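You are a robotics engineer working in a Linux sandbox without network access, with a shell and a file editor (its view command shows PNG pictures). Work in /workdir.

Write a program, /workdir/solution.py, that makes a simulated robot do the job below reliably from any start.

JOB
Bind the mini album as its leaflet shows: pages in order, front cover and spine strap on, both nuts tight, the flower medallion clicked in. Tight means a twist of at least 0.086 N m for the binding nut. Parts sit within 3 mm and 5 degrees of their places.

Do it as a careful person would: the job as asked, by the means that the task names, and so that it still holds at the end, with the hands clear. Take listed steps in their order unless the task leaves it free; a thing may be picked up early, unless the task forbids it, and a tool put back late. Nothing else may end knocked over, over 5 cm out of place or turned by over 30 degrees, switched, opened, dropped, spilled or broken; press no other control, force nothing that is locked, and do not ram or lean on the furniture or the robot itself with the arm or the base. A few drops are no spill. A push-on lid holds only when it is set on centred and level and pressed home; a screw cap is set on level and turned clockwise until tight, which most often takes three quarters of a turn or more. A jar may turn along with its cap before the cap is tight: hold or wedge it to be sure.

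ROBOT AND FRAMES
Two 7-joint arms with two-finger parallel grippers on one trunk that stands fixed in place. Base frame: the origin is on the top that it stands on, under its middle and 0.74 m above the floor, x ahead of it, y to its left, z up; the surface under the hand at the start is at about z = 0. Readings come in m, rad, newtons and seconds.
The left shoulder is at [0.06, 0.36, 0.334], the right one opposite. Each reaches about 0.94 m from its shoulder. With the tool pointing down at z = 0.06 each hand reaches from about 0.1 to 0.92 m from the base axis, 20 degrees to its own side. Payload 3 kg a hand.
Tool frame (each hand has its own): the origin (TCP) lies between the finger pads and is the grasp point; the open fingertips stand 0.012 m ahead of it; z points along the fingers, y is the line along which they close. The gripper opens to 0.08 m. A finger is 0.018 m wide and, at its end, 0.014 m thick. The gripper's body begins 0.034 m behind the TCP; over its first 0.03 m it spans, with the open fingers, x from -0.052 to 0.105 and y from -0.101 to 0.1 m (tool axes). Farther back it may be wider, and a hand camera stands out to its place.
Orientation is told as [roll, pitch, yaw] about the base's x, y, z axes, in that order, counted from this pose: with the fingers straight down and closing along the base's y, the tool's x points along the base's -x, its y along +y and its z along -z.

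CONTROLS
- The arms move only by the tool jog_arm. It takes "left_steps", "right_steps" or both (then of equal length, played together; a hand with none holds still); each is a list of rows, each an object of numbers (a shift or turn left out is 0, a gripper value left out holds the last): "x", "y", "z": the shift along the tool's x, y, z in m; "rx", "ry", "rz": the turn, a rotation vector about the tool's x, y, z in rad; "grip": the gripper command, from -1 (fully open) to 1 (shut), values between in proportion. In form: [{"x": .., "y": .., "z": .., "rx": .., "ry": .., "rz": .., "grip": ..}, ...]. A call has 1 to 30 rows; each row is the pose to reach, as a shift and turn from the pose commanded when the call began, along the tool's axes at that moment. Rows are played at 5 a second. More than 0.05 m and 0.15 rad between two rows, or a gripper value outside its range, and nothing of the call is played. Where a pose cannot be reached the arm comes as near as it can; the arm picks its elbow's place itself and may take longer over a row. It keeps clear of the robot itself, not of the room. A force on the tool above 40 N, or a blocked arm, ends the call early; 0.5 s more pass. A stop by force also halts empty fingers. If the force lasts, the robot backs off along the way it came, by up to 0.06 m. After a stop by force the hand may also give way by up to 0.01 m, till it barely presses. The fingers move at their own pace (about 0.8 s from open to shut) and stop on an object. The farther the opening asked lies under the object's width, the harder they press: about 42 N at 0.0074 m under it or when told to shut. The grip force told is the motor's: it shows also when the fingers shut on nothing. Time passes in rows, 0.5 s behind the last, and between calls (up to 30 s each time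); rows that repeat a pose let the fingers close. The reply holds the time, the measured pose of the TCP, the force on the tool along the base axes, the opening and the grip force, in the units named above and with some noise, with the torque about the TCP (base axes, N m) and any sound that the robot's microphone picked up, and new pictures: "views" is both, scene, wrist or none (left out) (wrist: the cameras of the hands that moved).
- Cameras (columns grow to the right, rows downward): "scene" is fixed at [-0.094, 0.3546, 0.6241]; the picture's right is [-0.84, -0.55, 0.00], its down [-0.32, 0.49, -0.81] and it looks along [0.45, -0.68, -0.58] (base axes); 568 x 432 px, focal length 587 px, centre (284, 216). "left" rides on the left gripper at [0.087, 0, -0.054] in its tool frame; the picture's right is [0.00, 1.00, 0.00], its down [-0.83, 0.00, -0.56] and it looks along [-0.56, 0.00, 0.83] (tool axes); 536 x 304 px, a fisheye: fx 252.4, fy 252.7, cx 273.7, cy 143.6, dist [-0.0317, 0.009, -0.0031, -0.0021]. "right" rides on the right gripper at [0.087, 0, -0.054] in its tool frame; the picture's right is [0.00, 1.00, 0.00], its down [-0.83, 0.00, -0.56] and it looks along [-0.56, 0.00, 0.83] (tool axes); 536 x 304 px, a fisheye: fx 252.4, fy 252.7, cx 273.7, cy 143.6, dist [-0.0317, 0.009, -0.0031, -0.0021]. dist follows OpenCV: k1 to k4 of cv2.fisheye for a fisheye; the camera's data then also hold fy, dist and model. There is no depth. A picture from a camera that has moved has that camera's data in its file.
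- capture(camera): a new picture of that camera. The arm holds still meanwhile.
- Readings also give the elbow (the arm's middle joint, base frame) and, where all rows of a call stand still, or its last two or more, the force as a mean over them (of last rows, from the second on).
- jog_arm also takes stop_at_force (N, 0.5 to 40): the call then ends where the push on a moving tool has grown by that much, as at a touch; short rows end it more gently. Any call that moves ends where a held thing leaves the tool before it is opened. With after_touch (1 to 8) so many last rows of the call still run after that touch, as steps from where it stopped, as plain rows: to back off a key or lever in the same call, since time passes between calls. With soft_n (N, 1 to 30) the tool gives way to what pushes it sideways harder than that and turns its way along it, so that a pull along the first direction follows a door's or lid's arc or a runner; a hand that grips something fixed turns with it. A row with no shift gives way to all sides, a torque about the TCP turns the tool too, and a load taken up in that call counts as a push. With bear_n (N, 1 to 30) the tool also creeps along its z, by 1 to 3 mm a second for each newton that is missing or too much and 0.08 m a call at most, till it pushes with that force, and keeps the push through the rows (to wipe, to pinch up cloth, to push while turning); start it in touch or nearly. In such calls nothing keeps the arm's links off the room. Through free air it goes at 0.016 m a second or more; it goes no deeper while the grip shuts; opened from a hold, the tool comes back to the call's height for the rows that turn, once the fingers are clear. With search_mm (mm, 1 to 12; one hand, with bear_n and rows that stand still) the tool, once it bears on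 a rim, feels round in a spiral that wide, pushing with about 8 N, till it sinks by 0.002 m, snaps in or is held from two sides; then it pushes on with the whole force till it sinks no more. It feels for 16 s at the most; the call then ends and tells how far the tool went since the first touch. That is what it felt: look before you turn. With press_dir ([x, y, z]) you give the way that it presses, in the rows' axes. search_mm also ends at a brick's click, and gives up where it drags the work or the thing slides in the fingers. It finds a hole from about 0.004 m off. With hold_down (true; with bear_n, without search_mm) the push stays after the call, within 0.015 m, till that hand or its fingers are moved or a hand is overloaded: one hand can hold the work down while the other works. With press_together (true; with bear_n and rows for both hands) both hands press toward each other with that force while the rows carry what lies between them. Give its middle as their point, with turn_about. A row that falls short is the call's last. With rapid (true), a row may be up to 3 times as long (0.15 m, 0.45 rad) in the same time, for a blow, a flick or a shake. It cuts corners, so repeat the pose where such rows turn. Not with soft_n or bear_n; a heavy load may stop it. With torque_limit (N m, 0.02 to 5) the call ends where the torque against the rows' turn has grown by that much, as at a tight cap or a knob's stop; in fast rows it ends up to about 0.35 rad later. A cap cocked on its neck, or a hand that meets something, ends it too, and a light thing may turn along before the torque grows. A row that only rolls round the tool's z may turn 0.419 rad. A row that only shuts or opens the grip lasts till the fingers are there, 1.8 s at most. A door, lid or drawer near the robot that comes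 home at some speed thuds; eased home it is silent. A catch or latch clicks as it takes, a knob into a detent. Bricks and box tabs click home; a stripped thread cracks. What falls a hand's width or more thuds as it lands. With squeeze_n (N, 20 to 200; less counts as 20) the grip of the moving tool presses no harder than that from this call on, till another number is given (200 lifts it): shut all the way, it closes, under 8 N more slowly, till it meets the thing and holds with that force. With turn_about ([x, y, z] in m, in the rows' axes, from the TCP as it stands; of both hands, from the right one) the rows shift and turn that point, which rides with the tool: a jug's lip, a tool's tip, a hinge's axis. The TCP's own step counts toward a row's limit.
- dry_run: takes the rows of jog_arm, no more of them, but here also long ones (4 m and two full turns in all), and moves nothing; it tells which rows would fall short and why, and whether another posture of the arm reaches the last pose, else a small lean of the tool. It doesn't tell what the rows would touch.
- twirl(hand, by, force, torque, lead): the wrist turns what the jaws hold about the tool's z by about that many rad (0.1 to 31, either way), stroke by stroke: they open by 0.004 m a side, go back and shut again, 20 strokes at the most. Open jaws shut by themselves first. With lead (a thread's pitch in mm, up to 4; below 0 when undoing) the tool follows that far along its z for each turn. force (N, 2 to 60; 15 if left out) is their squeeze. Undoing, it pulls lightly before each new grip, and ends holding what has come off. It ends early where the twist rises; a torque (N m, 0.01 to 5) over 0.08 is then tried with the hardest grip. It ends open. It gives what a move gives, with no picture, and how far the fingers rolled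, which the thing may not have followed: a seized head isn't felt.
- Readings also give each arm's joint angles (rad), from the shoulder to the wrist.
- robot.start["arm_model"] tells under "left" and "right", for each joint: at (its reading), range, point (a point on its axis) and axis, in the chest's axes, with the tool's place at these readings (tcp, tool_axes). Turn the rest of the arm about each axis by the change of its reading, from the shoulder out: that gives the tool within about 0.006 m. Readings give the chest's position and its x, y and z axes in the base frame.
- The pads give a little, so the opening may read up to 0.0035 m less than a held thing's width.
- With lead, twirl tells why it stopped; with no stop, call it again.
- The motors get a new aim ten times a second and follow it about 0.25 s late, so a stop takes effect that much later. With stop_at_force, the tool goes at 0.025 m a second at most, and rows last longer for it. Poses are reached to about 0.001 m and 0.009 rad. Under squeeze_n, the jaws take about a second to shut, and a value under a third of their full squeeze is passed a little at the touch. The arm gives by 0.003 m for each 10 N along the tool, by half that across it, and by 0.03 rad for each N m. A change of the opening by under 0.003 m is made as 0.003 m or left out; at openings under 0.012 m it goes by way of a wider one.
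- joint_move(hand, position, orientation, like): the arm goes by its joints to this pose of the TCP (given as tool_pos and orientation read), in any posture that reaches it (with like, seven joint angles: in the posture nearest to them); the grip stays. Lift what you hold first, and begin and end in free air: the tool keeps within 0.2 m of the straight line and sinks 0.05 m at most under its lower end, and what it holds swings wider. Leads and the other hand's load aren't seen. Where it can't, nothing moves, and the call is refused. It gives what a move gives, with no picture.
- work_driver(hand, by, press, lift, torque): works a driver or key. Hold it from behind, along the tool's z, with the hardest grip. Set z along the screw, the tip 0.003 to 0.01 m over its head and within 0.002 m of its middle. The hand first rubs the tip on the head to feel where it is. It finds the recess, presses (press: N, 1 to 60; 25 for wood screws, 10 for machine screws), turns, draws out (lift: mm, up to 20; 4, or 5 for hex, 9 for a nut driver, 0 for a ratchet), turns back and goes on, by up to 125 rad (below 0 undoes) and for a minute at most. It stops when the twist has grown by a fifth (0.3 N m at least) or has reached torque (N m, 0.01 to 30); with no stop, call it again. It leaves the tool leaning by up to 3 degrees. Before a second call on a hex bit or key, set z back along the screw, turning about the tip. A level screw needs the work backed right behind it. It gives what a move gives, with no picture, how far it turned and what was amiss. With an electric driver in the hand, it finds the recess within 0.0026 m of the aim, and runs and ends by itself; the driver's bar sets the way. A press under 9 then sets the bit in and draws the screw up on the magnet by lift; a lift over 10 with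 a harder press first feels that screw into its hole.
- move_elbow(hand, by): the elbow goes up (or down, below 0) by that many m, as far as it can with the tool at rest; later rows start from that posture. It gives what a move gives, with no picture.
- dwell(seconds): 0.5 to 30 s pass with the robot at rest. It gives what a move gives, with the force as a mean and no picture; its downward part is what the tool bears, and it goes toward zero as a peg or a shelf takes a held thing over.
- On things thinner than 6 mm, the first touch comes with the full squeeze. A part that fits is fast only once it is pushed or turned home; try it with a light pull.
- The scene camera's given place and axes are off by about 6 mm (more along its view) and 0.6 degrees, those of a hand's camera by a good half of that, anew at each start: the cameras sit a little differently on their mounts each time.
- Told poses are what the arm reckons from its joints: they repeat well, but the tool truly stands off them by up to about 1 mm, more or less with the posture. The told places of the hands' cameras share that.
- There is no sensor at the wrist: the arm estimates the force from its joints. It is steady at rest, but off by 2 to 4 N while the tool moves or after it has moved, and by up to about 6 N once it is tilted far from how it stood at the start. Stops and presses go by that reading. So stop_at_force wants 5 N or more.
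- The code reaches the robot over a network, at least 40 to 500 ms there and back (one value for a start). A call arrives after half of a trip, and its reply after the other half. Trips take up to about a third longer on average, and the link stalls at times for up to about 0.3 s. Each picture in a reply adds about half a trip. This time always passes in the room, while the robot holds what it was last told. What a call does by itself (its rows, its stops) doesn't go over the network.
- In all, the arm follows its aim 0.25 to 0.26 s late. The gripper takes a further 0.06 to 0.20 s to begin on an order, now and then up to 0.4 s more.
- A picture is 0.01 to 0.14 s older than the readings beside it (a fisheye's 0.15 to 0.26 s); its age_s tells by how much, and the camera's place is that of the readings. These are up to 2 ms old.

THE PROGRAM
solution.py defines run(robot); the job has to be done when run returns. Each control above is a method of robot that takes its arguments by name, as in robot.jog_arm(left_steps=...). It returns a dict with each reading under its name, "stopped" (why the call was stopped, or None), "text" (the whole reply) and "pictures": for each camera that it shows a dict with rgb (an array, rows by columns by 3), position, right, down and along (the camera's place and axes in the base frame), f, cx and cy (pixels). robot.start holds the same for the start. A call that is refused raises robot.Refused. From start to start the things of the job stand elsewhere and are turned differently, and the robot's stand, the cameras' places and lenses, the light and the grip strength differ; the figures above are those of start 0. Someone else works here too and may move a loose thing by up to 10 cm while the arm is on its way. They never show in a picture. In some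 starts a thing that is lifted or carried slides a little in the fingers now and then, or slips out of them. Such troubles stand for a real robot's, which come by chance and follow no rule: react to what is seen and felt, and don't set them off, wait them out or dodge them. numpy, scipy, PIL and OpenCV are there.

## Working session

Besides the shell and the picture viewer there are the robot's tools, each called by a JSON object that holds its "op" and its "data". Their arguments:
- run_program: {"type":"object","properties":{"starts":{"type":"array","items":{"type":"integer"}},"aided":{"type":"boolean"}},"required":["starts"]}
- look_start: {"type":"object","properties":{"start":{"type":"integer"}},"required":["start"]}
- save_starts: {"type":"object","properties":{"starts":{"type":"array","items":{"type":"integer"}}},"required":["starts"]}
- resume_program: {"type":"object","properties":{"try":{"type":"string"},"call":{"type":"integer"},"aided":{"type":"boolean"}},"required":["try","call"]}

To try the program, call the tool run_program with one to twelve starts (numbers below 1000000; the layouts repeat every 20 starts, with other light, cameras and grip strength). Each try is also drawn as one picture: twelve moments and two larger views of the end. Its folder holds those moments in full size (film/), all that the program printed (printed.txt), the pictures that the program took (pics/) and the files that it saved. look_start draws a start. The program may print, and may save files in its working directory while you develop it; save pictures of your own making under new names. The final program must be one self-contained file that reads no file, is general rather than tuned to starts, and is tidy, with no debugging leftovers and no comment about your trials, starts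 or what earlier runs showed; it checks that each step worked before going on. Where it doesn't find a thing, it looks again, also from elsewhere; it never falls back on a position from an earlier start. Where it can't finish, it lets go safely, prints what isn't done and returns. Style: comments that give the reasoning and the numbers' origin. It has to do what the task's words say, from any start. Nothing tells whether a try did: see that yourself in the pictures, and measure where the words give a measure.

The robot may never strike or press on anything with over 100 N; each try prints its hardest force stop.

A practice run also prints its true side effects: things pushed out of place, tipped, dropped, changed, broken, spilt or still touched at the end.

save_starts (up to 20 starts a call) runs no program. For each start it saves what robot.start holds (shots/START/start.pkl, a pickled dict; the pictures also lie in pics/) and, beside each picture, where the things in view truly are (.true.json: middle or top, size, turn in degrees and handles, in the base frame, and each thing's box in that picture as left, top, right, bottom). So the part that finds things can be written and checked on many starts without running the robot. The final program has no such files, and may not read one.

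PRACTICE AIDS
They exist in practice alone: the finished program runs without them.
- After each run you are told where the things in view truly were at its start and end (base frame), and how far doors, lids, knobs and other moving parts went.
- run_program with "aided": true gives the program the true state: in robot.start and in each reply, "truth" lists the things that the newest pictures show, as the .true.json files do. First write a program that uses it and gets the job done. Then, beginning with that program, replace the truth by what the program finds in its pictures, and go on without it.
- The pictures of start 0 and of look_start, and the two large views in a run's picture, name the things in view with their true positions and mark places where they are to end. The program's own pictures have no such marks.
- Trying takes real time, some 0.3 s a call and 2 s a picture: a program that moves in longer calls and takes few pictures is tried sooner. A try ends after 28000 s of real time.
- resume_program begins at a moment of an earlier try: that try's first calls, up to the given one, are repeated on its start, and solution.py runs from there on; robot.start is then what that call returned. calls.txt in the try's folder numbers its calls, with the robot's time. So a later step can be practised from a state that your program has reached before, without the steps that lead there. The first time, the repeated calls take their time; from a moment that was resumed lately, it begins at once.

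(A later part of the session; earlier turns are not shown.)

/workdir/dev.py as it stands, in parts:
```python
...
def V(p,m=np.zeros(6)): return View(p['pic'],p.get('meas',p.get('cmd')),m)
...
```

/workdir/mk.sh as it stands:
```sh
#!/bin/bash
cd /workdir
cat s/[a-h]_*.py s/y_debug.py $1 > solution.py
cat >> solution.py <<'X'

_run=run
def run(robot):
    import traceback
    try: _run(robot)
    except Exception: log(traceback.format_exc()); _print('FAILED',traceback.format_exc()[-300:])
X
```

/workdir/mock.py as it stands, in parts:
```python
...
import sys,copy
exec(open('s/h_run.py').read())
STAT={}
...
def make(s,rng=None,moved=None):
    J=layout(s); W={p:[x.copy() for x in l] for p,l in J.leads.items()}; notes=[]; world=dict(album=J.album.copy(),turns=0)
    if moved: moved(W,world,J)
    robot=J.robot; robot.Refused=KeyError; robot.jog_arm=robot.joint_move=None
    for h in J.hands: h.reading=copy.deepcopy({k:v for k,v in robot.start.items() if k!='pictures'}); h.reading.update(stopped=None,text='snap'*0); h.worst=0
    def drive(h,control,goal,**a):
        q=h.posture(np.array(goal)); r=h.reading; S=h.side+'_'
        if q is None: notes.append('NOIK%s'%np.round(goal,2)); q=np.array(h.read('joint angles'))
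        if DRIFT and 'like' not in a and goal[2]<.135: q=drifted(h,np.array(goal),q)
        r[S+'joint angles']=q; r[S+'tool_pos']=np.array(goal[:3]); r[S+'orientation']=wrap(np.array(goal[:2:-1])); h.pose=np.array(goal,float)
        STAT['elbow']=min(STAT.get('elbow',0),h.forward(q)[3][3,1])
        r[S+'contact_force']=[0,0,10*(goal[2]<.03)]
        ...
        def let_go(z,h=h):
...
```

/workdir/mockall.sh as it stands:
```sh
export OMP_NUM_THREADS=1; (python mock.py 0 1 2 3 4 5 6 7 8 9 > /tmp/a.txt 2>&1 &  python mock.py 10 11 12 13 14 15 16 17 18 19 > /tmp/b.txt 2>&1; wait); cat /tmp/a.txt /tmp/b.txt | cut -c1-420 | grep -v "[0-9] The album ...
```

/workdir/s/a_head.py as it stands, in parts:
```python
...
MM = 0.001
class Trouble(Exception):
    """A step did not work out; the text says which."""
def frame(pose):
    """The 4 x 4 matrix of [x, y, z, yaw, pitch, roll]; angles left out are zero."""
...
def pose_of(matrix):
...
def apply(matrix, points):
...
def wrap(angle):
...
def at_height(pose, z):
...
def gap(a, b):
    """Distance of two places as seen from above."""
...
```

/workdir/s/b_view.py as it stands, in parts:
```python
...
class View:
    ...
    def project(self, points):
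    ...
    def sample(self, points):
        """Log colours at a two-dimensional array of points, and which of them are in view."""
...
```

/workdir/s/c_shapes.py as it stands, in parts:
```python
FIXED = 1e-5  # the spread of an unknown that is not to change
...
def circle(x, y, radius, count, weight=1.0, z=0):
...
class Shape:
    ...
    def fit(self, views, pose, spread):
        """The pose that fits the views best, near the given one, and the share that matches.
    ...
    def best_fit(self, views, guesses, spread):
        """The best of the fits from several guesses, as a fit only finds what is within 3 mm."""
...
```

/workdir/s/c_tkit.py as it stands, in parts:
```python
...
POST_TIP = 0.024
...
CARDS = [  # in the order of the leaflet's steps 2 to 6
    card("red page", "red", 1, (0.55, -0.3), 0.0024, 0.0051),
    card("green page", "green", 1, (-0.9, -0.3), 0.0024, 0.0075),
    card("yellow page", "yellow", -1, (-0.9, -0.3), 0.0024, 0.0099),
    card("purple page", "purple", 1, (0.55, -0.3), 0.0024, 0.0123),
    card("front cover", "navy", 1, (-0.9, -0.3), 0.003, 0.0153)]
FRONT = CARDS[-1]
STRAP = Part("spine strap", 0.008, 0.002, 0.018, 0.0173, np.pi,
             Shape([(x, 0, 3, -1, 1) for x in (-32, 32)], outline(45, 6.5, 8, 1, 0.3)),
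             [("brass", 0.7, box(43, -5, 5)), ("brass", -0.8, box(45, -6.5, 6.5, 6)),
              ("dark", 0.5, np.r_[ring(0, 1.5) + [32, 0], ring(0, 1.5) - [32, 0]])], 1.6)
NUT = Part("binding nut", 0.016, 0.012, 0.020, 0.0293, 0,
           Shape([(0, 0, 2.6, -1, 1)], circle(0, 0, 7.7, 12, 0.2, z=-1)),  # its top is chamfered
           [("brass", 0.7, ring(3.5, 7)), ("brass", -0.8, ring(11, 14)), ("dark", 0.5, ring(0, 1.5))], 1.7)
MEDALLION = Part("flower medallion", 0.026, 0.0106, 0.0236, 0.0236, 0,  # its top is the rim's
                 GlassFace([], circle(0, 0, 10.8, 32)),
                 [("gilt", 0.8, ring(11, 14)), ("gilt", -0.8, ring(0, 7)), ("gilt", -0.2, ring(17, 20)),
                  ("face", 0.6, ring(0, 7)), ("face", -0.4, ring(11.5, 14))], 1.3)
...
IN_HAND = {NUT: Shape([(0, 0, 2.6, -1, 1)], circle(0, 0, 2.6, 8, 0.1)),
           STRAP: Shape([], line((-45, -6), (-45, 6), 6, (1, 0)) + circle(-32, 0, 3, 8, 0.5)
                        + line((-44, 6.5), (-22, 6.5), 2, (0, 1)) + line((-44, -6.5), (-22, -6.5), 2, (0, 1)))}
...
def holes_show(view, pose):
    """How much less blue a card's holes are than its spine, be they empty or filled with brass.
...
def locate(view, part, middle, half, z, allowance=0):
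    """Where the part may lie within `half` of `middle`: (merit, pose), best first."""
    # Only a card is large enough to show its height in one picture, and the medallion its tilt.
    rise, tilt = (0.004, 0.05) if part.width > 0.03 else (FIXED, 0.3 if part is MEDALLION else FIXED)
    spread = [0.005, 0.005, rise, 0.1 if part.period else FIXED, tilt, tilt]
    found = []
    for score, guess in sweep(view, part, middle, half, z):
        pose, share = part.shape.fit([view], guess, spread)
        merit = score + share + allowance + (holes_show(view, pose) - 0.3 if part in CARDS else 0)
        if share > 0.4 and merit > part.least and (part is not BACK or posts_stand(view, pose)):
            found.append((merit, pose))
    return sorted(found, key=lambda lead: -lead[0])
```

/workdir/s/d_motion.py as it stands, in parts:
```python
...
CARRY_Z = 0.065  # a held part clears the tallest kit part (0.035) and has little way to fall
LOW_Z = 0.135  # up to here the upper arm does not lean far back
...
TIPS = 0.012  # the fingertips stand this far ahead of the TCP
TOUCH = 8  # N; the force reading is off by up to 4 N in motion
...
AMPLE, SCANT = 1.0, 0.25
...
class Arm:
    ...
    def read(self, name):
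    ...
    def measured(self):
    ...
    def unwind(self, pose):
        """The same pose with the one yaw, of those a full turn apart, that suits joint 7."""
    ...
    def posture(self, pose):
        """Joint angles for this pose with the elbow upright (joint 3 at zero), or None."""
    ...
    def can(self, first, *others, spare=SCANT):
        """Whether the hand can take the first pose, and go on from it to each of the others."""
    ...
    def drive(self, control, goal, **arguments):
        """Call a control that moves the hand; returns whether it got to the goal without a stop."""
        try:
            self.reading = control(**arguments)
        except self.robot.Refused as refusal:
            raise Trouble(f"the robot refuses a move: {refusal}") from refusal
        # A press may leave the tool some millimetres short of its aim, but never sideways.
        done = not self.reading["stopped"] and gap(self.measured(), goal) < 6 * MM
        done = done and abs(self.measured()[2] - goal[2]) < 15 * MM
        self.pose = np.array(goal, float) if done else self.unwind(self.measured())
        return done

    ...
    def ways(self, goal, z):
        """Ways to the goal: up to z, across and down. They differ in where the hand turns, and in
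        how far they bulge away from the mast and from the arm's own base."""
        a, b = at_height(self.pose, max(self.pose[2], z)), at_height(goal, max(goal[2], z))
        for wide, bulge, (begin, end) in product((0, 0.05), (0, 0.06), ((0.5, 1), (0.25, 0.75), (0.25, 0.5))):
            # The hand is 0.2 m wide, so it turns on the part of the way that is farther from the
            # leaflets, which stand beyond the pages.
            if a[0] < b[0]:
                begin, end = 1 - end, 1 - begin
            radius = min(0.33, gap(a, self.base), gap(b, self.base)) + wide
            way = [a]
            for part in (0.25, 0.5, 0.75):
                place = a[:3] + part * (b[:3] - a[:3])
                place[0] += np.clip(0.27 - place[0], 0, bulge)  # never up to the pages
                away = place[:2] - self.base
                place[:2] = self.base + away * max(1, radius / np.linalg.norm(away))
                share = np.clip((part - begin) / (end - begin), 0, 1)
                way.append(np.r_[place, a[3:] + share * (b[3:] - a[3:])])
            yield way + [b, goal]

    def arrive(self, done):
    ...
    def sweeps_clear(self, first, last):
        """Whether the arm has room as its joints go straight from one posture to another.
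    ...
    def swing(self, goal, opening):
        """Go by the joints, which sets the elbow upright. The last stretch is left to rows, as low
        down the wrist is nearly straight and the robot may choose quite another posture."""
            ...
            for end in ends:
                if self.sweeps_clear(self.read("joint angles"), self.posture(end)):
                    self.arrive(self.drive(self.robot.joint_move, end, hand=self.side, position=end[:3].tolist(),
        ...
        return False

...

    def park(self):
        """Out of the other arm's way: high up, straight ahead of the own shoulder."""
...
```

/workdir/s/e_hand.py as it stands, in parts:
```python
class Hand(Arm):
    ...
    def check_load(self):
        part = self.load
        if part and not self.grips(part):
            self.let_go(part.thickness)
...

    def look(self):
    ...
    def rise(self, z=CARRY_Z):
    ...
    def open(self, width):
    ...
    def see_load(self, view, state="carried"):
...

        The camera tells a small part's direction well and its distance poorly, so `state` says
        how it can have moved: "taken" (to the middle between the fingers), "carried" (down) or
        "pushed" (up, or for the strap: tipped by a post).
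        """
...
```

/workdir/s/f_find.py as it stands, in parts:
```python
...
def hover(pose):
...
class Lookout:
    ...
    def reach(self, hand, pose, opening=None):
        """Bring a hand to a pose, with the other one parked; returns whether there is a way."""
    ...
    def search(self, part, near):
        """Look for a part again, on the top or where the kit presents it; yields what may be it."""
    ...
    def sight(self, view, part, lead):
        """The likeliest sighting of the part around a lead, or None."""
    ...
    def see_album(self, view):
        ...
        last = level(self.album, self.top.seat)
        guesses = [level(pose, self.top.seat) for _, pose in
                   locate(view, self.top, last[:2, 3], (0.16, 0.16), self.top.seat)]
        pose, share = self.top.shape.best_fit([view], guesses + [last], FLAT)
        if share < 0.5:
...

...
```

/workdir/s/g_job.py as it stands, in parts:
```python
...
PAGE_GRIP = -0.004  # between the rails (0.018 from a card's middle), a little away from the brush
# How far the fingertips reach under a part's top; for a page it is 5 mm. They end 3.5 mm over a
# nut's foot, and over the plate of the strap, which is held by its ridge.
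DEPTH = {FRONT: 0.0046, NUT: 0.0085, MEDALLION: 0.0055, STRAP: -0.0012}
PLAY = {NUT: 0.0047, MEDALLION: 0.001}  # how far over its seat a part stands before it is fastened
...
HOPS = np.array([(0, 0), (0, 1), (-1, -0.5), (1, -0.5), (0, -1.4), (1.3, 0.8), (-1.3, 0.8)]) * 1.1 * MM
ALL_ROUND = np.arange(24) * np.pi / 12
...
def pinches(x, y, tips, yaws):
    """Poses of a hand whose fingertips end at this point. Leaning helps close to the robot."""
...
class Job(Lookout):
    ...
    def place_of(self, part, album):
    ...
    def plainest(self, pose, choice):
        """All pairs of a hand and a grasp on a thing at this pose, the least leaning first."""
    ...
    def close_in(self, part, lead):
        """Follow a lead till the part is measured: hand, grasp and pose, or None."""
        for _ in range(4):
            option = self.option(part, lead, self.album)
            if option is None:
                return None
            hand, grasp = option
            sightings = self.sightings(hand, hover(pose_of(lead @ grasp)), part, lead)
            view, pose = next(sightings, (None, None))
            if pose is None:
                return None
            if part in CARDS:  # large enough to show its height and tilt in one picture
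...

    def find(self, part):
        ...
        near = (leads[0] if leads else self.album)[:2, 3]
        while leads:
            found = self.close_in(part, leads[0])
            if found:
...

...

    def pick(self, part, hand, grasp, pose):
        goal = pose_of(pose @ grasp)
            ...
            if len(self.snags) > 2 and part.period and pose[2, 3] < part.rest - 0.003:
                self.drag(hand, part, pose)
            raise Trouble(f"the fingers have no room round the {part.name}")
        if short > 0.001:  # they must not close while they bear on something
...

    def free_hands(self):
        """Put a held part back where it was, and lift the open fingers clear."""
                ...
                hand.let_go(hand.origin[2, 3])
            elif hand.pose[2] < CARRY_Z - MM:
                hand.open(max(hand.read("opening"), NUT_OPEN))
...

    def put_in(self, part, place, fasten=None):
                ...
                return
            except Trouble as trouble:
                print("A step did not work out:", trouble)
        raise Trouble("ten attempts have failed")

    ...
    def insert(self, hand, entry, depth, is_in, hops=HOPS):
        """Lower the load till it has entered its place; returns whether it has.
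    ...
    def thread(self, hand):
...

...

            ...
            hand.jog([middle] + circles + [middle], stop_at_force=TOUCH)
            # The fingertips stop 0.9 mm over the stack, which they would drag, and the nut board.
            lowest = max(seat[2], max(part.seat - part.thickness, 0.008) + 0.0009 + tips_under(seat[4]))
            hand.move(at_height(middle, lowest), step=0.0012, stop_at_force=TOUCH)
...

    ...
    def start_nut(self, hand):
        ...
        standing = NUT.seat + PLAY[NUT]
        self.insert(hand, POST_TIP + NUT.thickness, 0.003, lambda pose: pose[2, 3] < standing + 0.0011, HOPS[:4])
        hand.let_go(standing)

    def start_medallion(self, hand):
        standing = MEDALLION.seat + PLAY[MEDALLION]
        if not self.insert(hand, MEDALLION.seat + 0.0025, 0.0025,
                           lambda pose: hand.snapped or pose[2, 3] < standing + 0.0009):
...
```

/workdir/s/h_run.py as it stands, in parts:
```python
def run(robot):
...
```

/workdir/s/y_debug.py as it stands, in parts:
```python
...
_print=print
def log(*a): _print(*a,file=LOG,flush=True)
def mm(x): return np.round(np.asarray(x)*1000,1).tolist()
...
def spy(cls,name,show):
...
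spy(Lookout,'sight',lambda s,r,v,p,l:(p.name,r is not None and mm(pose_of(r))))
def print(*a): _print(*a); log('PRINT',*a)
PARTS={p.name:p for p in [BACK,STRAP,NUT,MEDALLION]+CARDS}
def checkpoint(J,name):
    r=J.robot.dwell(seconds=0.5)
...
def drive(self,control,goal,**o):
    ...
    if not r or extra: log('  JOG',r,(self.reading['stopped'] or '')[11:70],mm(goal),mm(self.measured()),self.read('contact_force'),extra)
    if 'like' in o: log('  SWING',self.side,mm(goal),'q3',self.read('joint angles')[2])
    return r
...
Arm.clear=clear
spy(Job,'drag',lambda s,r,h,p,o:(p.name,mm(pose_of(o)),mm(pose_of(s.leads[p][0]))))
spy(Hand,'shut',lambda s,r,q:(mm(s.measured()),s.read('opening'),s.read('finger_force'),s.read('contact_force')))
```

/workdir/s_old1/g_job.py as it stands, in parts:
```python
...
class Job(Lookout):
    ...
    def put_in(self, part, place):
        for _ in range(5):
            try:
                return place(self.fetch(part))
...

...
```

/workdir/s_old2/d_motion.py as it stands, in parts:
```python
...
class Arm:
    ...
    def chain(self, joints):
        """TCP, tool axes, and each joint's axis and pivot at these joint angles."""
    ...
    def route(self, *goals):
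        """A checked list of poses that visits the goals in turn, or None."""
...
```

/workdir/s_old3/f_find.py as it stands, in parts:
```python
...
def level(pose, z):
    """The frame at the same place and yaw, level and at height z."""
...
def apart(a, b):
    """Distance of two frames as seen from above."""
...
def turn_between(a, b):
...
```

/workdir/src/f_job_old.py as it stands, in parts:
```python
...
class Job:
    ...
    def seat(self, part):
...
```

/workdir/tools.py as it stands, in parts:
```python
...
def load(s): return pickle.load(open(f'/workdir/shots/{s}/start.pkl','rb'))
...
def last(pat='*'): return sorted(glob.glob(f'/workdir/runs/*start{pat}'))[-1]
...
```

```bash
cd /workdir && cat > /tmp/q.py <<'X'
import sys; sys.path.insert(0,'/workdir')
from dev import *
import pickle
T=[]
for v in (130,131,132):
    p=pickle.load(open('/workdir/runs/045_start114/v%03d.pkl'%v,'rb')); view=V(p,p['mount'])
    if v==131: held=p['held']
    pose=view.hand@(p['held'] if v==130 else held); c=view.project(pose[:3,3]).astype(int)
    im=cv2.resize(np.pad(p['pic']['rgb'],((60,60),(60,60),(0,0)))[c[1]+10:c[1]+110,c[0]+10:c[0]+110],None,fx=4,fy=4,interpolation=cv2.INTER_CUBIC)
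    for q in view.project(apply(pose,IN_HAND[NUT].edges[:,:3])): cv2.circle(im,tuple(((q-c+50.5)*4).astype(int).tolist()),1,(0,255,0))
    T.append(im); print([(z,round(IN_HAND[NUT].fit([view],pose@frame([0,0,z*MM]),[FIXED,FIXED,.003]+[FIXED]*3)[1],2),mm_:=round(1000*pose_of(np.linalg.inv(pose)@IN_HAND[NUT].fit([view],pose@frame([0,0,z*MM]),[FIXED,FIXED,.003]+[FIXED]*3)[0])[2],1)) for z in (0,-2.5,2.5,-5,5)])
cv2.imwrite('/tmp/o.png',np.hstack(T)[...,::-1])
X
python /tmp/q.py | sed 's/np.float64//g'
```

```text
[(0, (0.22), (-0.0)), (-2.5, (0.22), (-0.1)), (2.5, (0.22), (-0.0)), (-5, (0.22), (-0.1)), (5, (0.22), (-0.0))]
[(0, (0.78), (-0.4)), (-2.5, (0.78), (-0.4)), (2.5, (0.78), (-0.4)), (-5, (0.78), (-0.5)), (5, (0.89), (9.3))]
[(0, (1.0), (0.2)), (-2.5, (1.0), (0.2)), (2.5, (1.0), (0.2)), (-5, (1.0), (0.2)), (5, (1.0), (0.2))]
```

View /tmp/o.png

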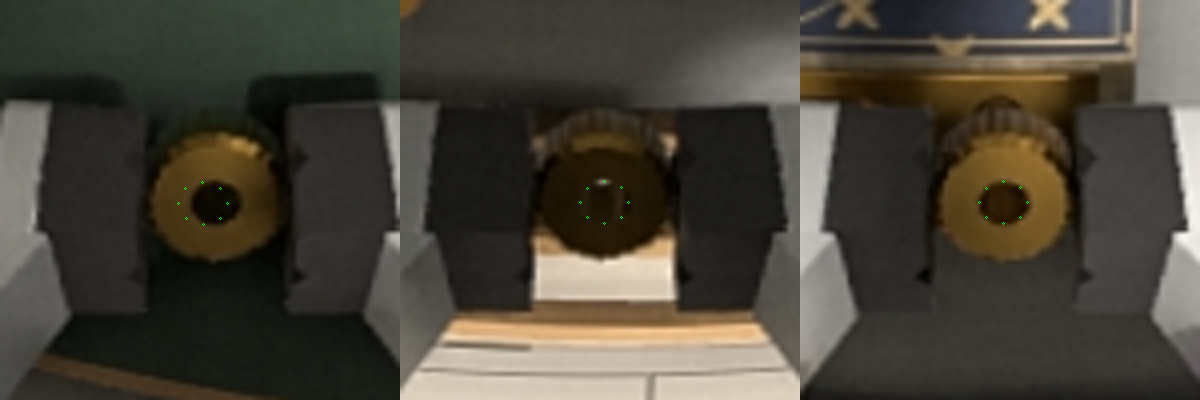

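```bash
cd /workdir && cp -r s s_old5 && cat > ed.py <<'X'
def sub(p,a,b):
    p='/workdir/s/'+p if '/' not in p else p
    t=open(p).read(); assert t.count(a)==1,(p,a,t.count(a)); open(p,'w').write(t.replace(a,b))
def between(p,a,b,new):
    """replace from the start of a up to (not including) b"""
    p='/workdir/s/'+p; t=open(p).read(); assert t.count(a)==1,(p,a,t.count(a)); i=t.index(a); j=t.index(b,i+1) if b else len(t); open(p,'w').write(t[:i]+new+t[j:])
X
python - <<'X'
from ed import *
sub('c_tkit.py','holes_show(view, pose) - 0.3 if','holes_show(view, pose) if')
sub('f_find.py','''        guesses = [level(pose, self.top.seat) for _, pose in
                   locate(view, self.top, last[:2, 3], (0.16, 0.16), self.top.seat)]
''','''        found = locate(view, self.top, last[:2, 3], (0.16, 0.16), self.top.seat)
        # Once the strap hides its holes, the cover looks much the same half a turn on.
        guesses = [level(pose, self.top.seat) for _, pose in found if abs(turn_between(last, pose)) < np.pi / 2]
''')
sub('d_motion.py','product((0, 0.05), (0, 0.06), ((0.5, 1), (0.25, 0.75), (0.25, 0.5))):','product((0, 0.05, 0.11), (0, 0.06), ((0.5, 1), (0.25, 0.75), (0.25, 0.5))):')
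between('d_motion.py','''                if self.sweeps_clear(self.read("joint angles"), self.posture(end)):''','''    def park''','''                joints = self.posture(end)
                if self.sweeps_clear(self.read("joint angles"), joints):
                    with suppress(self.robot.Refused):
                        self.arrive(self.drive(self.robot.joint_move, end, hand=self.side, position=end[:3].tolist(),
                                               orientation=wrap(end[:2:-1]).tolist(), like=joints.tolist()))
                        return self.arrive(self.move(goal, opening=opening))
        return False

    def drifted(self):
        return abs(self.read("joint angles")[2]) > 0.5

    def travel(self, goal, opening=None):
        """Go to a pose by a checked route; returns False if there is none.

        Under rows joint 3 drifts, near the mast and wherever the upper arm passes the vertical.
        Then the wrist runs into its ends, and when the hand rises the elbow goes toward the wall.
        """
        goal = self.unwind(goal)
        if self.drifted():
            self.drive(self.robot.move_elbow, self.pose, hand=self.side, by=0.3)
        reset = self.drifted() and self.load is None and gap(self.pose, goal) > 0.1
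        high = max(self.pose[2], goal[2]) > LOW_Z
        routes = (self.swing, self.glide) if reset or high else (self.glide, self.swing)
        return self.can(goal) and any(route(goal, opening) for route in routes)

''')
sub('d_motion.py','''        try:
            self.reading = control(**arguments)
        except self.robot.Refused as refusal:
            raise Trouble(f"the robot refuses a move: {refusal}") from refusal
''','''        self.reading = control(**arguments)
''')
between('e_hand.py','''        part = self.load
        tips = ''',None,'''        part, last = self.load, view.hand @ self.held
        if part in CARDS:
            spread, lifts, tips = [0.005, 0.002, 0.004, 0.05, 0.1, 0.02], (0, -3, 3), np.array([0, 0.07, 0.16, 0.3])
        elif state == "taken":
            spread, lifts, tips = [0.0005, 0.002, 0.0005] + [FIXED] * 3, (0,), np.zeros(1)
        elif state == "pushed" and part is STRAP:  # it can tip till its end meets the cover
            most = (last[2, 3] - part.seat + MM) / 0.045
            spread, lifts, tips = [FIXED] * 4 + [0.1, FIXED], (0,), np.linspace(0, most, 3)
        else:
            spread, lifts, tips = [FIXED, FIXED, 0.003] + [FIXED] * 3, (0, -2.5, -5), np.zeros(1)
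        guesses = [last @ frame([0, 0, lift * MM, 0, sign * tip]) for tip in tips for sign in {1, -1 if tip else 1}
                   for lift in lifts]
        pose, share = IN_HAND.get(part, part.shape).best_fit([view], guesses, spread)
        # A small part shows so little that a fit far from all guesses is a false one.
        _, _, lift, _, tip, _ = pose_of(np.linalg.inv(last) @ pose)
        likely = min(lifts) - 2 < lift / MM < max(lifts) + 2 and abs(tip) < tips[-1] + 0.03
        if share < 0.4 or not (likely or part in CARDS):
            return last
        self.held = np.linalg.inv(view.hand) @ pose
        return pose
''')
sub('e_hand.py','''"carried" (down) or
        "pushed" (up, or for the strap: tipped by a post).''','''"carried" (down) or
        "pushed" (for the strap: tipped by a post).''')
sub('g_job.py','''They end 3.5 mm over a
# nut's foot, and over the plate of the strap, which is held by its ridge.
DEPTH = {FRONT: 0.0046, NUT: 0.0085, MEDALLION: 0.0055, STRAP: -0.0012}''','''Round a nut on its
# post they end 2 mm over the strap's ridge. The strap is held by that ridge, clear of its plate.
DEPTH = {FRONT: 0.0046, NUT: 0.0075, MEDALLION: 0.0055, STRAP: -0.0017}''')
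sub('g_job.py','lowest = max(seat[2], max(','lowest = max(seat[2] - 0.0015, max(')
sub('g_job.py','''            # The fingertips stop 0.9 mm over the stack, which they would drag, and the nut board.
''','''            # The strap is pressed on lightly. Round a card the fingertips stop 0.9 mm over the stack,
            # which they would drag, and over the nut board.
''')
sub('g_job.py','''        self.insert(hand, POST_TIP + NUT.thickness, 0.003, lambda pose: pose[2, 3] < standing + 0.0011, HOPS[:4])
        hand.let_go(standing)
''','''        try:
            self.insert(hand, POST_TIP + NUT.thickness, 0.003, lambda pose: pose[2, 3] < standing + 0.0011, HOPS[:4])
        finally:
            if hand.load and hand.pose[2] < CARRY_Z - 0.01:
                hand.let_go(standing)
''')
sub('g_job.py','''            except Trouble as trouble:
                print("A step''','''            except (Trouble, self.robot.Refused) as trouble:
                print("A step''')
sub('g_job.py','''            if option is None:
                return None
            hand, grasp = option
''','''            if option is None:
                lead = self.drag(part, lead) if part in CARDS or part is NUT else None
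                if lead is None:
                    return None
                continue
            hand, grasp = option
''')
sub('g_job.py','''        for _ in range(4):
            option =''','''        for _ in range(5):
            option =''')
between('g_job.py','''        while leads:
''','''    def pick(''','''        known = (leads.pop(0) for _ in range(len(leads)))
        for lead in chain(known, [self.place_of(part, self.album)], self.search(part, near)):
            found = self.close_in(part, lead)
            if found:
                leads.insert(0, found[2])
                return found
        raise Trouble(f"the {part.name} is not to be found")

    def better_place(self, view, part, pose, hand, touch):
        """The move that brings a part within reach and, if it has fallen, to a bare bit of the top."""
        flat = level(pose, part.thickness if part.period else pose[2, 3])
        size = np.array([0.05, part.width / 2]) + 0.005
        room = np.maximum(size, part.opening / 2 + 0.02)  # a finger is 14 mm thick
        grid = np.dstack([*np.meshgrid(*np.linspace(-room, room, 30).T), np.zeros((30, 30))])

        def cost(shift):
            shades, seen = view.sample(apply(flat, grid + shift))
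            grey = seen & (np.abs(np.diff(shades)).max(2) < 0.15)  # card, wood and felt have over 0.2
            bare = np.mean(grey | (np.abs(grid + shift)[..., :2] < size).all(2))
            return 1.5 * np.linalg.norm(shift) - bare * (part is not NUT)

        steps = np.linspace(-0.06, 0.06, 13)
        for shift in sorted((np.array([x, y, 0]) for x, y in product(steps, steps) if np.hypot(x, y) > 0.015), key=cost):
            move = np.r_[flat[:3, :3] @ shift, 0, 0, 0]
            if hand.can(touch + move) and self.option(part, frame(0.7 * move) @ flat, self.album):  # it may slip
                return move
        return None

    def drag(self, part, lead):
        """Drag a part that cannot be taken where it lies; returns where it should be then, or None.

        The shut fingertips bear on the part itself, or on a nut's board where a nut once stood.
        """
        spot = lead[:3, 3]
        if part is NUT:
            nuts = [pose[:3, 3] for pose in (lead, *self.leads[NUT])]
            spot = next((at_height(point, 0.008) for point in self.boards
                         if gap(point, spot) < 0.08 and all(gap(point, nut) > 0.027 for nut in nuts)), None)
        choice = [] if spot is None else self.plainest(frame(spot), pinches(0, 0, 0, ALL_ROUND))
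        for hand, grasp in choice:
            touch = pose_of(frame(spot) @ grasp)
            if hand.can(touch, hover(touch), spare=AMPLE) and self.reach(hand, hover(touch), 0.004):
                break
        else:
            return None
        view = hand.look()
        pose = self.sight(view, part, lead)
        if pose is None or apart(pose, lead) > 0.015:
            return pose
        move = self.better_place(view, part, pose, hand, touch)
        if move is None:
            return None
        hand.move(at_height(hand.pose, touch[2] + 0.016), stop_at_force=TOUCH)
        hand.move(at_height(hand.pose, touch[2] - 0.008), step=0.002, stop_at_force=TOUCH)
        hand.move(hand.pose + move, step=0.003, bear_n=TOUCH)  # this follows a card down from its prop
        hand.move(at_height(hand.pose, hand.pose[2] + 0.03), step=0.01)
        hand.pose = hand.unwind(hand.measured())
        hand.rise()
        self.snags = []
        return frame(move) @ level(pose, part.thickness if part.period else pose[2, 3])

''')
sub('g_job.py','''                self.drag(hand, part, pose)
''','''                moved = self.drag(part, pose)
                self.leads[part][0] = pose if moved is None else moved
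''')
between('h_run.py','''    except Trouble as trouble:''',None,'''    except (Trouble, robot.Refused) as trouble:
        print(f"Giving up, as {trouble}. Not done:", ", ".join(name for name, _, _ in steps))
    with suppress(Trouble, robot.Refused):
        job.free_hands()
    for hand in job.hands:
        with suppress(Trouble, robot.Refused):
            if hand.load:
                hand.let_go(0)
            hand.park()
''')
sub('y_debug.py',"spy(Job,'drag',lambda s,r,h,p,o:(p.name,mm(pose_of(o)),mm(pose_of(s.leads[p][0]))))","spy(Job,'drag',lambda s,r,p,o:(p.name,mm(pose_of(o)),r is not None and mm(pose_of(r))))")
sub('y_debug.py',"def print(*a): _print(*a); log('PRINT',*a)","def print(*a):\n    log('PRINT',*a)\n    if not a[0].startswith('A step'): _print(*a)")
sub('y_debug.py',"    if 'like' in o:","    if 'by' in o: log('  ELBOW',self.side,'q3',self.read('joint angles')[2])\n    if 'like' in o:")
sub('/workdir/mock.py',"robot.jog_arm=robot.joint_move=None","robot.jog_arm=robot.joint_move=robot.move_elbow=None")
X
for d in 0 -1.2; do echo DRIFT $d; DRIFT=$d bash mockall.sh; done
```

```text
DRIFT 0
Traceback (most recent call last):
  File "/workdir/mock.py", line 112, in <module>
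    for s in map(int,sys.argv[1:]): print(play(s),flush=True)
                                          ~~~~^^^
  File "/workdir/mock.py", line 107, in play
    try: run(None)
         ~~~^^^^^^
  File "<string>", line 19, in run
AttributeError: 'NoneType' object has no attribute 'Refused'
Traceback (most recent call last):
  File "/workdir/mock.py", line 112, in <module>
    for s in map(int,sys.argv[1:]): print(play(s),flush=True)
                                          ~~~~^^^
  File "/workdir/mock.py", line 107, in play
    try: run(None)
         ~~~^^^^^^
  File "<string>", line 19, in run
AttributeError: 'NoneType' object has no attribute 'Refused'
DRIFT -1.2
Traceback (most recent call last):
  File "/workdir/mock.py", line 112, in <module>
    for s in map(int,sys.argv[1:]): print(play(s),flush=True)
                                          ~~~~^^^
  File "/workdir/mock.py", line 107, in play
    try: run(None)
         ~~~^^^^^^
  File "<string>", line 19, in run
AttributeError: 'NoneType' object has no attribute 'Refused'
Traceback (most recent call last):
  File "/workdir/mock.py", line 112, in <module>
    for s in map(int,sys.argv[1:]): print(play(s),flush=True)
                                          ~~~~^^^
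  File "/workdir/mock.py", line 107, in play
    try: run(None)
         ~~~^^^^^^
  File "<string>", line 19, in run
AttributeError: 'NoneType' object has no attribute 'Refused'
```

```bash
cd /workdir && python - <<'X'
from ed import *
between('h_run.py','''    with suppress(Trouble, robot.Refused):
        job.free''',None,'''    for step in (job.free_hands, job.left.park, job.right.park):
        with suppress(Trouble, robot.Refused):
            step()
''')
between('g_job.py','''            if hand.load:
                goal = pose_of(hand.origin''','''            elif hand.pose[2] < CARRY_Z - MM:''','''            if hand.load:
                goal, lowest = pose_of(hand.origin @ np.linalg.inv(hand.held)), TIPS
                hand.rise()
                with suppress(Trouble, self.robot.Refused):  # else it is set down where the hand is
                    lowest = goal[2] + MM if self.reach(hand, hover(goal)) else lowest
                if hand.load:
                    hand.move(at_height(hand.pose, lowest), step=0.003, stop_at_force=TOUCH)
                    hand.let_go(hand.origin[2, 3])
''')
sub('/workdir/mock.py',"try: run(None)","try: run(J.robot)")
X
for d in 0 -1.2; do echo DRIFT $d; DRIFT=$d bash mockall.sh; done
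```

```text
DRIFT 0
L0 3s elbow -0.412 slide [0.02, -0.0, 0.0] | The album is bound.
L8 2s elbow -0.370 NOIK[ 0.27 -0.05  0.06 -1.17 -0.25  0.  ] | The album is bound.
L14 6s elbow -0.460 slide [0.1, 0.04, 0.0] | The album is bound.
L19 2s elbow -0.400 loadswing l flower medallion [0.15, 0.08, 0.06, -4.8, -0.25]>[0.16, -0.06, 0.06, -4.8, 0.0] | The album is bound.
DRIFT -1.2
L0 3s elbow -0.407 slide [0.02, -0.0, 0.0] | The album is bound.
L8 3s elbow -0.370 NOIK[ 0.27 -0.05  0.06 -1.17 -0.25  0.  ] | The album is bound.
L14 7s elbow -0.455 slide [0.1, 0.04, 0.0] | The album is bound.
L19 3s elbow -0.400 loadswing l flower medallion [0.15, 0.08, 0.06, -4.8, -0.25]>[0.16, -0.06, 0.06, -4.8, 0.0] | The album is bound.
```

```bash
cd /workdir && ./mk.sh s/z_0.py && wc -l s/*.py solution.py && cat s/a_head.py s/e_hand.py
```

```text
    73 s/a_head.py
    49 s/b_view.py
   168 s/c_shapes.py
   184 s/c_tkit.py
   260 s/d_motion.py
   113 s/e_hand.py
   190 s/f_find.py
   501 s/g_job.py
    21 s/h_run.py
    95 s/y_debug.py
     0 s/z_0.py
    12 s/z_1.py
     8 s/z_2.py
    15 s/z_3.py
    48 s/z_4.py
    27 s/z_5.py
    19 s/z_6.py
  1660 solution.py
  3443 total
"""Bind the mini album: pages in the leaflet's order, front cover, strap, two nuts, medallion.

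Lengths are metres, angles radians, all in the base frame unless said otherwise. A hand's pose is
[x, y, z, yaw, pitch, roll]; at yaw 0 the hand camera rides behind the fingers and looks along +x.
A positive pitch lifts the camera side. A part's pose is a 4 x 4 matrix.
"""
from contextlib import suppress
from dataclasses import dataclass
from itertools import chain, groupby, islice, product

import cv2
import numpy as np
from scipy.spatial.transform import Rotation

MM = 0.001


class Trouble(Exception):
    """A step did not work out; the text says which."""


def frame(pose):
    """The 4 x 4 matrix of [x, y, z, yaw, pitch, roll]; angles left out are zero."""
    pose = np.r_[pose, np.zeros(6 - len(pose))]
    matrix = np.eye(4)
    matrix[:3, :3] = Rotation.from_euler("ZYX", pose[3:]).as_matrix()
    matrix[:3, 3] = pose[:3]
    return matrix


def pose_of(matrix):
    return np.r_[matrix[:3, 3], Rotation.from_matrix(matrix[:3, :3]).as_euler("ZYX")]


def apply(matrix, points):
    return np.asarray(points) @ matrix[:3, :3].T + matrix[:3, 3]


def wrap(angle):
    return (angle + np.pi) % (2 * np.pi) - np.pi


def at_height(pose, z):
    return np.r_[pose[:2], z, pose[3:]]


def turned(pose, angle):
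    return pose + np.array([0, 0, 0, angle, 0, 0])


def gap(a, b):
    """Distance of two places as seen from above."""
    return float(np.hypot(a[0] - b[0], a[1] - b[1]))


def level(pose, z):
    """The frame at the same place and yaw, level and at height z."""
    x, y, _, yaw, _, _ = pose_of(pose)
    return frame([x, y, z, yaw])


def apart(a, b):
    """Distance of two frames as seen from above."""
    return gap(a[:2, 3], b[:2, 3])


def turn_between(a, b):
    return pose_of(np.linalg.inv(a) @ b)[3]


def tilt_of(pose):
    return np.arccos(min(1, pose[2, 2]))



class Hand(Arm):
    """An arm with its camera and gripper."""

    def __init__(self, robot, side, leads):
        super().__init__(robot, side)
        self.leads = leads  # where loose parts may lie; the hand adds those that it lets go
        self.mount = np.zeros(6)  # the camera's error on its mount; see calibrate
        self.held = None  # the load's pose in the hand's frame
        self.origin = None  # and where it was taken from
        self.snapped = False  # whether a snap was heard during one of its moves

    def drive(self, control, goal, **arguments):
        done = super().drive(control, goal, **arguments)
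        self.snapped = self.snapped or "snap" in self.reading["text"]
        self.check_load()
        return done

    def check_load(self):
        part = self.load
        if part and not self.grips(part):
            self.let_go(part.thickness)
            raise Trouble(f"the {part.name} has slipped out of the fingers")

    def look(self):
        # A picture is up to 0.26 s old, so the arm has to be at rest for a moment first.
        self.reading = self.robot.dwell(seconds=0.5)
        self.check_load()
        return View(self.robot.capture(camera=self.side)["pictures"][self.side], self.measured(), self.mount)

    def calibrate(self, sightings):
        """Find the mount at which each card stays in one place, level and at its known height.

        `sightings` maps a card to a list of (view, pose).
        """
        cards = [(frame(np.r_[pose_of(seen[0][1])[:2], part.rest, pose_of(seen[0][1])[3]]),
                  [view for view, _ in seen], [part.shape.matches(view, pose) for view, pose in seen])
                 for part, seen in sightings.items()]
        views = {view for _, seen_in, _ in cards for view in seen_in}

        def residuals(x):
            for view in views:
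                view.remount(x[:6])
            return np.concatenate([misfit(seen_in, found, pose @ frame(change))
                                   for (pose, seen_in, found), change in zip(cards, x[6:].reshape(-1, 4))])

        # The data sheet puts the mount's error at some 4 mm and 6 mrad.
        self.mount = solve(residuals, [0.004] * 3 + [0.006] * 3 + [0.02, 0.02, 0.0001, 0.1] * len(cards))[:6]

    def approach(self, goal, *lifts):
        """Come down in steps to the last of these heights over the goal.

        Joint friction leaves the hand up to 0.7 mm off, much the same while it keeps moving one
        way, so each step makes up for the error of the one before.
        """
        bias = np.zeros(6)
        for lift in lifts:
            aim = self.unwind(at_height(goal, goal[2] + lift))
            if not self.move(aim - bias, step=0.015, stop_at_force=TOUCH):
                raise Trouble("the hand met something on its way down")
            bias += wrap(self.measured() - aim)
        return self.unwind(goal) - bias

    def rise(self, z=CARRY_Z):
        if self.pose[2] < z:
            self.move(at_height(self.pose, min(z, self.pose[2] + 0.012)), step=0.004)
            self.move(at_height(self.pose, z), step=0.02)

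    def shut(self, squeeze):
        self.jog([self.pose] * 4, [0], squeeze_n=squeeze)

    def open(self, width):
        self.jog([self.pose] * 2, [width])

    def let_go(self, z):
        """Open the fingers, and note that their load should now lie under them at height z."""
        part, self.load = self.load, None
        self.leads[part].insert(0, level(frame(self.measured()) @ self.held, z))
        self.open(part.opening)
        self.rise()

    def grips(self, part):
        """Whether the fingers press, at an opening that suits this part; the pads give by 1 to 3.5 mm."""
        return abs(self.read("opening") + MM - part.width) < 0.003 and self.read("finger_force") > 8

    def see_load(self, view, state="carried"):
        """Measure the part in the fingers anew; returns its pose.

        The camera tells a small part's direction well and its distance poorly, so `state` says
        how it can have moved: "taken" (to the middle between the fingers), "carried" (down) or
        "pushed" (for the strap: tipped by a post).
        """
        part, last = self.load, view.hand @ self.held
        if part in CARDS:
            spread, lifts, tips = [0.005, 0.002, 0.004, 0.05, 0.1, 0.02], (0, -3, 3), np.array([0, 0.07, 0.16, 0.3])
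        elif state == "taken":
            spread, lifts, tips = [0.0005, 0.002, 0.0005] + [FIXED] * 3, (0,), np.zeros(1)
        elif state == "pushed" and part is STRAP:  # it can tip till its end meets the cover
            most = (last[2, 3] - part.seat + MM) / 0.045
            spread, lifts, tips = [FIXED] * 4 + [0.1, FIXED], (0,), np.linspace(0, most, 3)
        else:
            spread, lifts, tips = [FIXED, FIXED, 0.003] + [FIXED] * 3, (0, -2.5, -5), np.zeros(1)
        guesses = [last @ frame([0, 0, lift * MM, 0, sign * tip]) for tip in tips for sign in {1, -1 if tip else 1}
                   for lift in lifts]
        pose, share = IN_HAND.get(part, part.shape).best_fit([view], guesses, spread)
        # A small part shows so little that a fit far from all guesses is a false one.
        _, _, lift, _, tip, _ = pose_of(np.linalg.inv(last) @ pose)
        likely = min(lifts) - 2 < lift / MM < max(lifts) + 2 and abs(tip) < tips[-1] + 0.03
        if share < 0.4 or not (likely or part in CARDS):
            return last
        self.held = np.linalg.inv(view.hand) @ pose
        return pose
```

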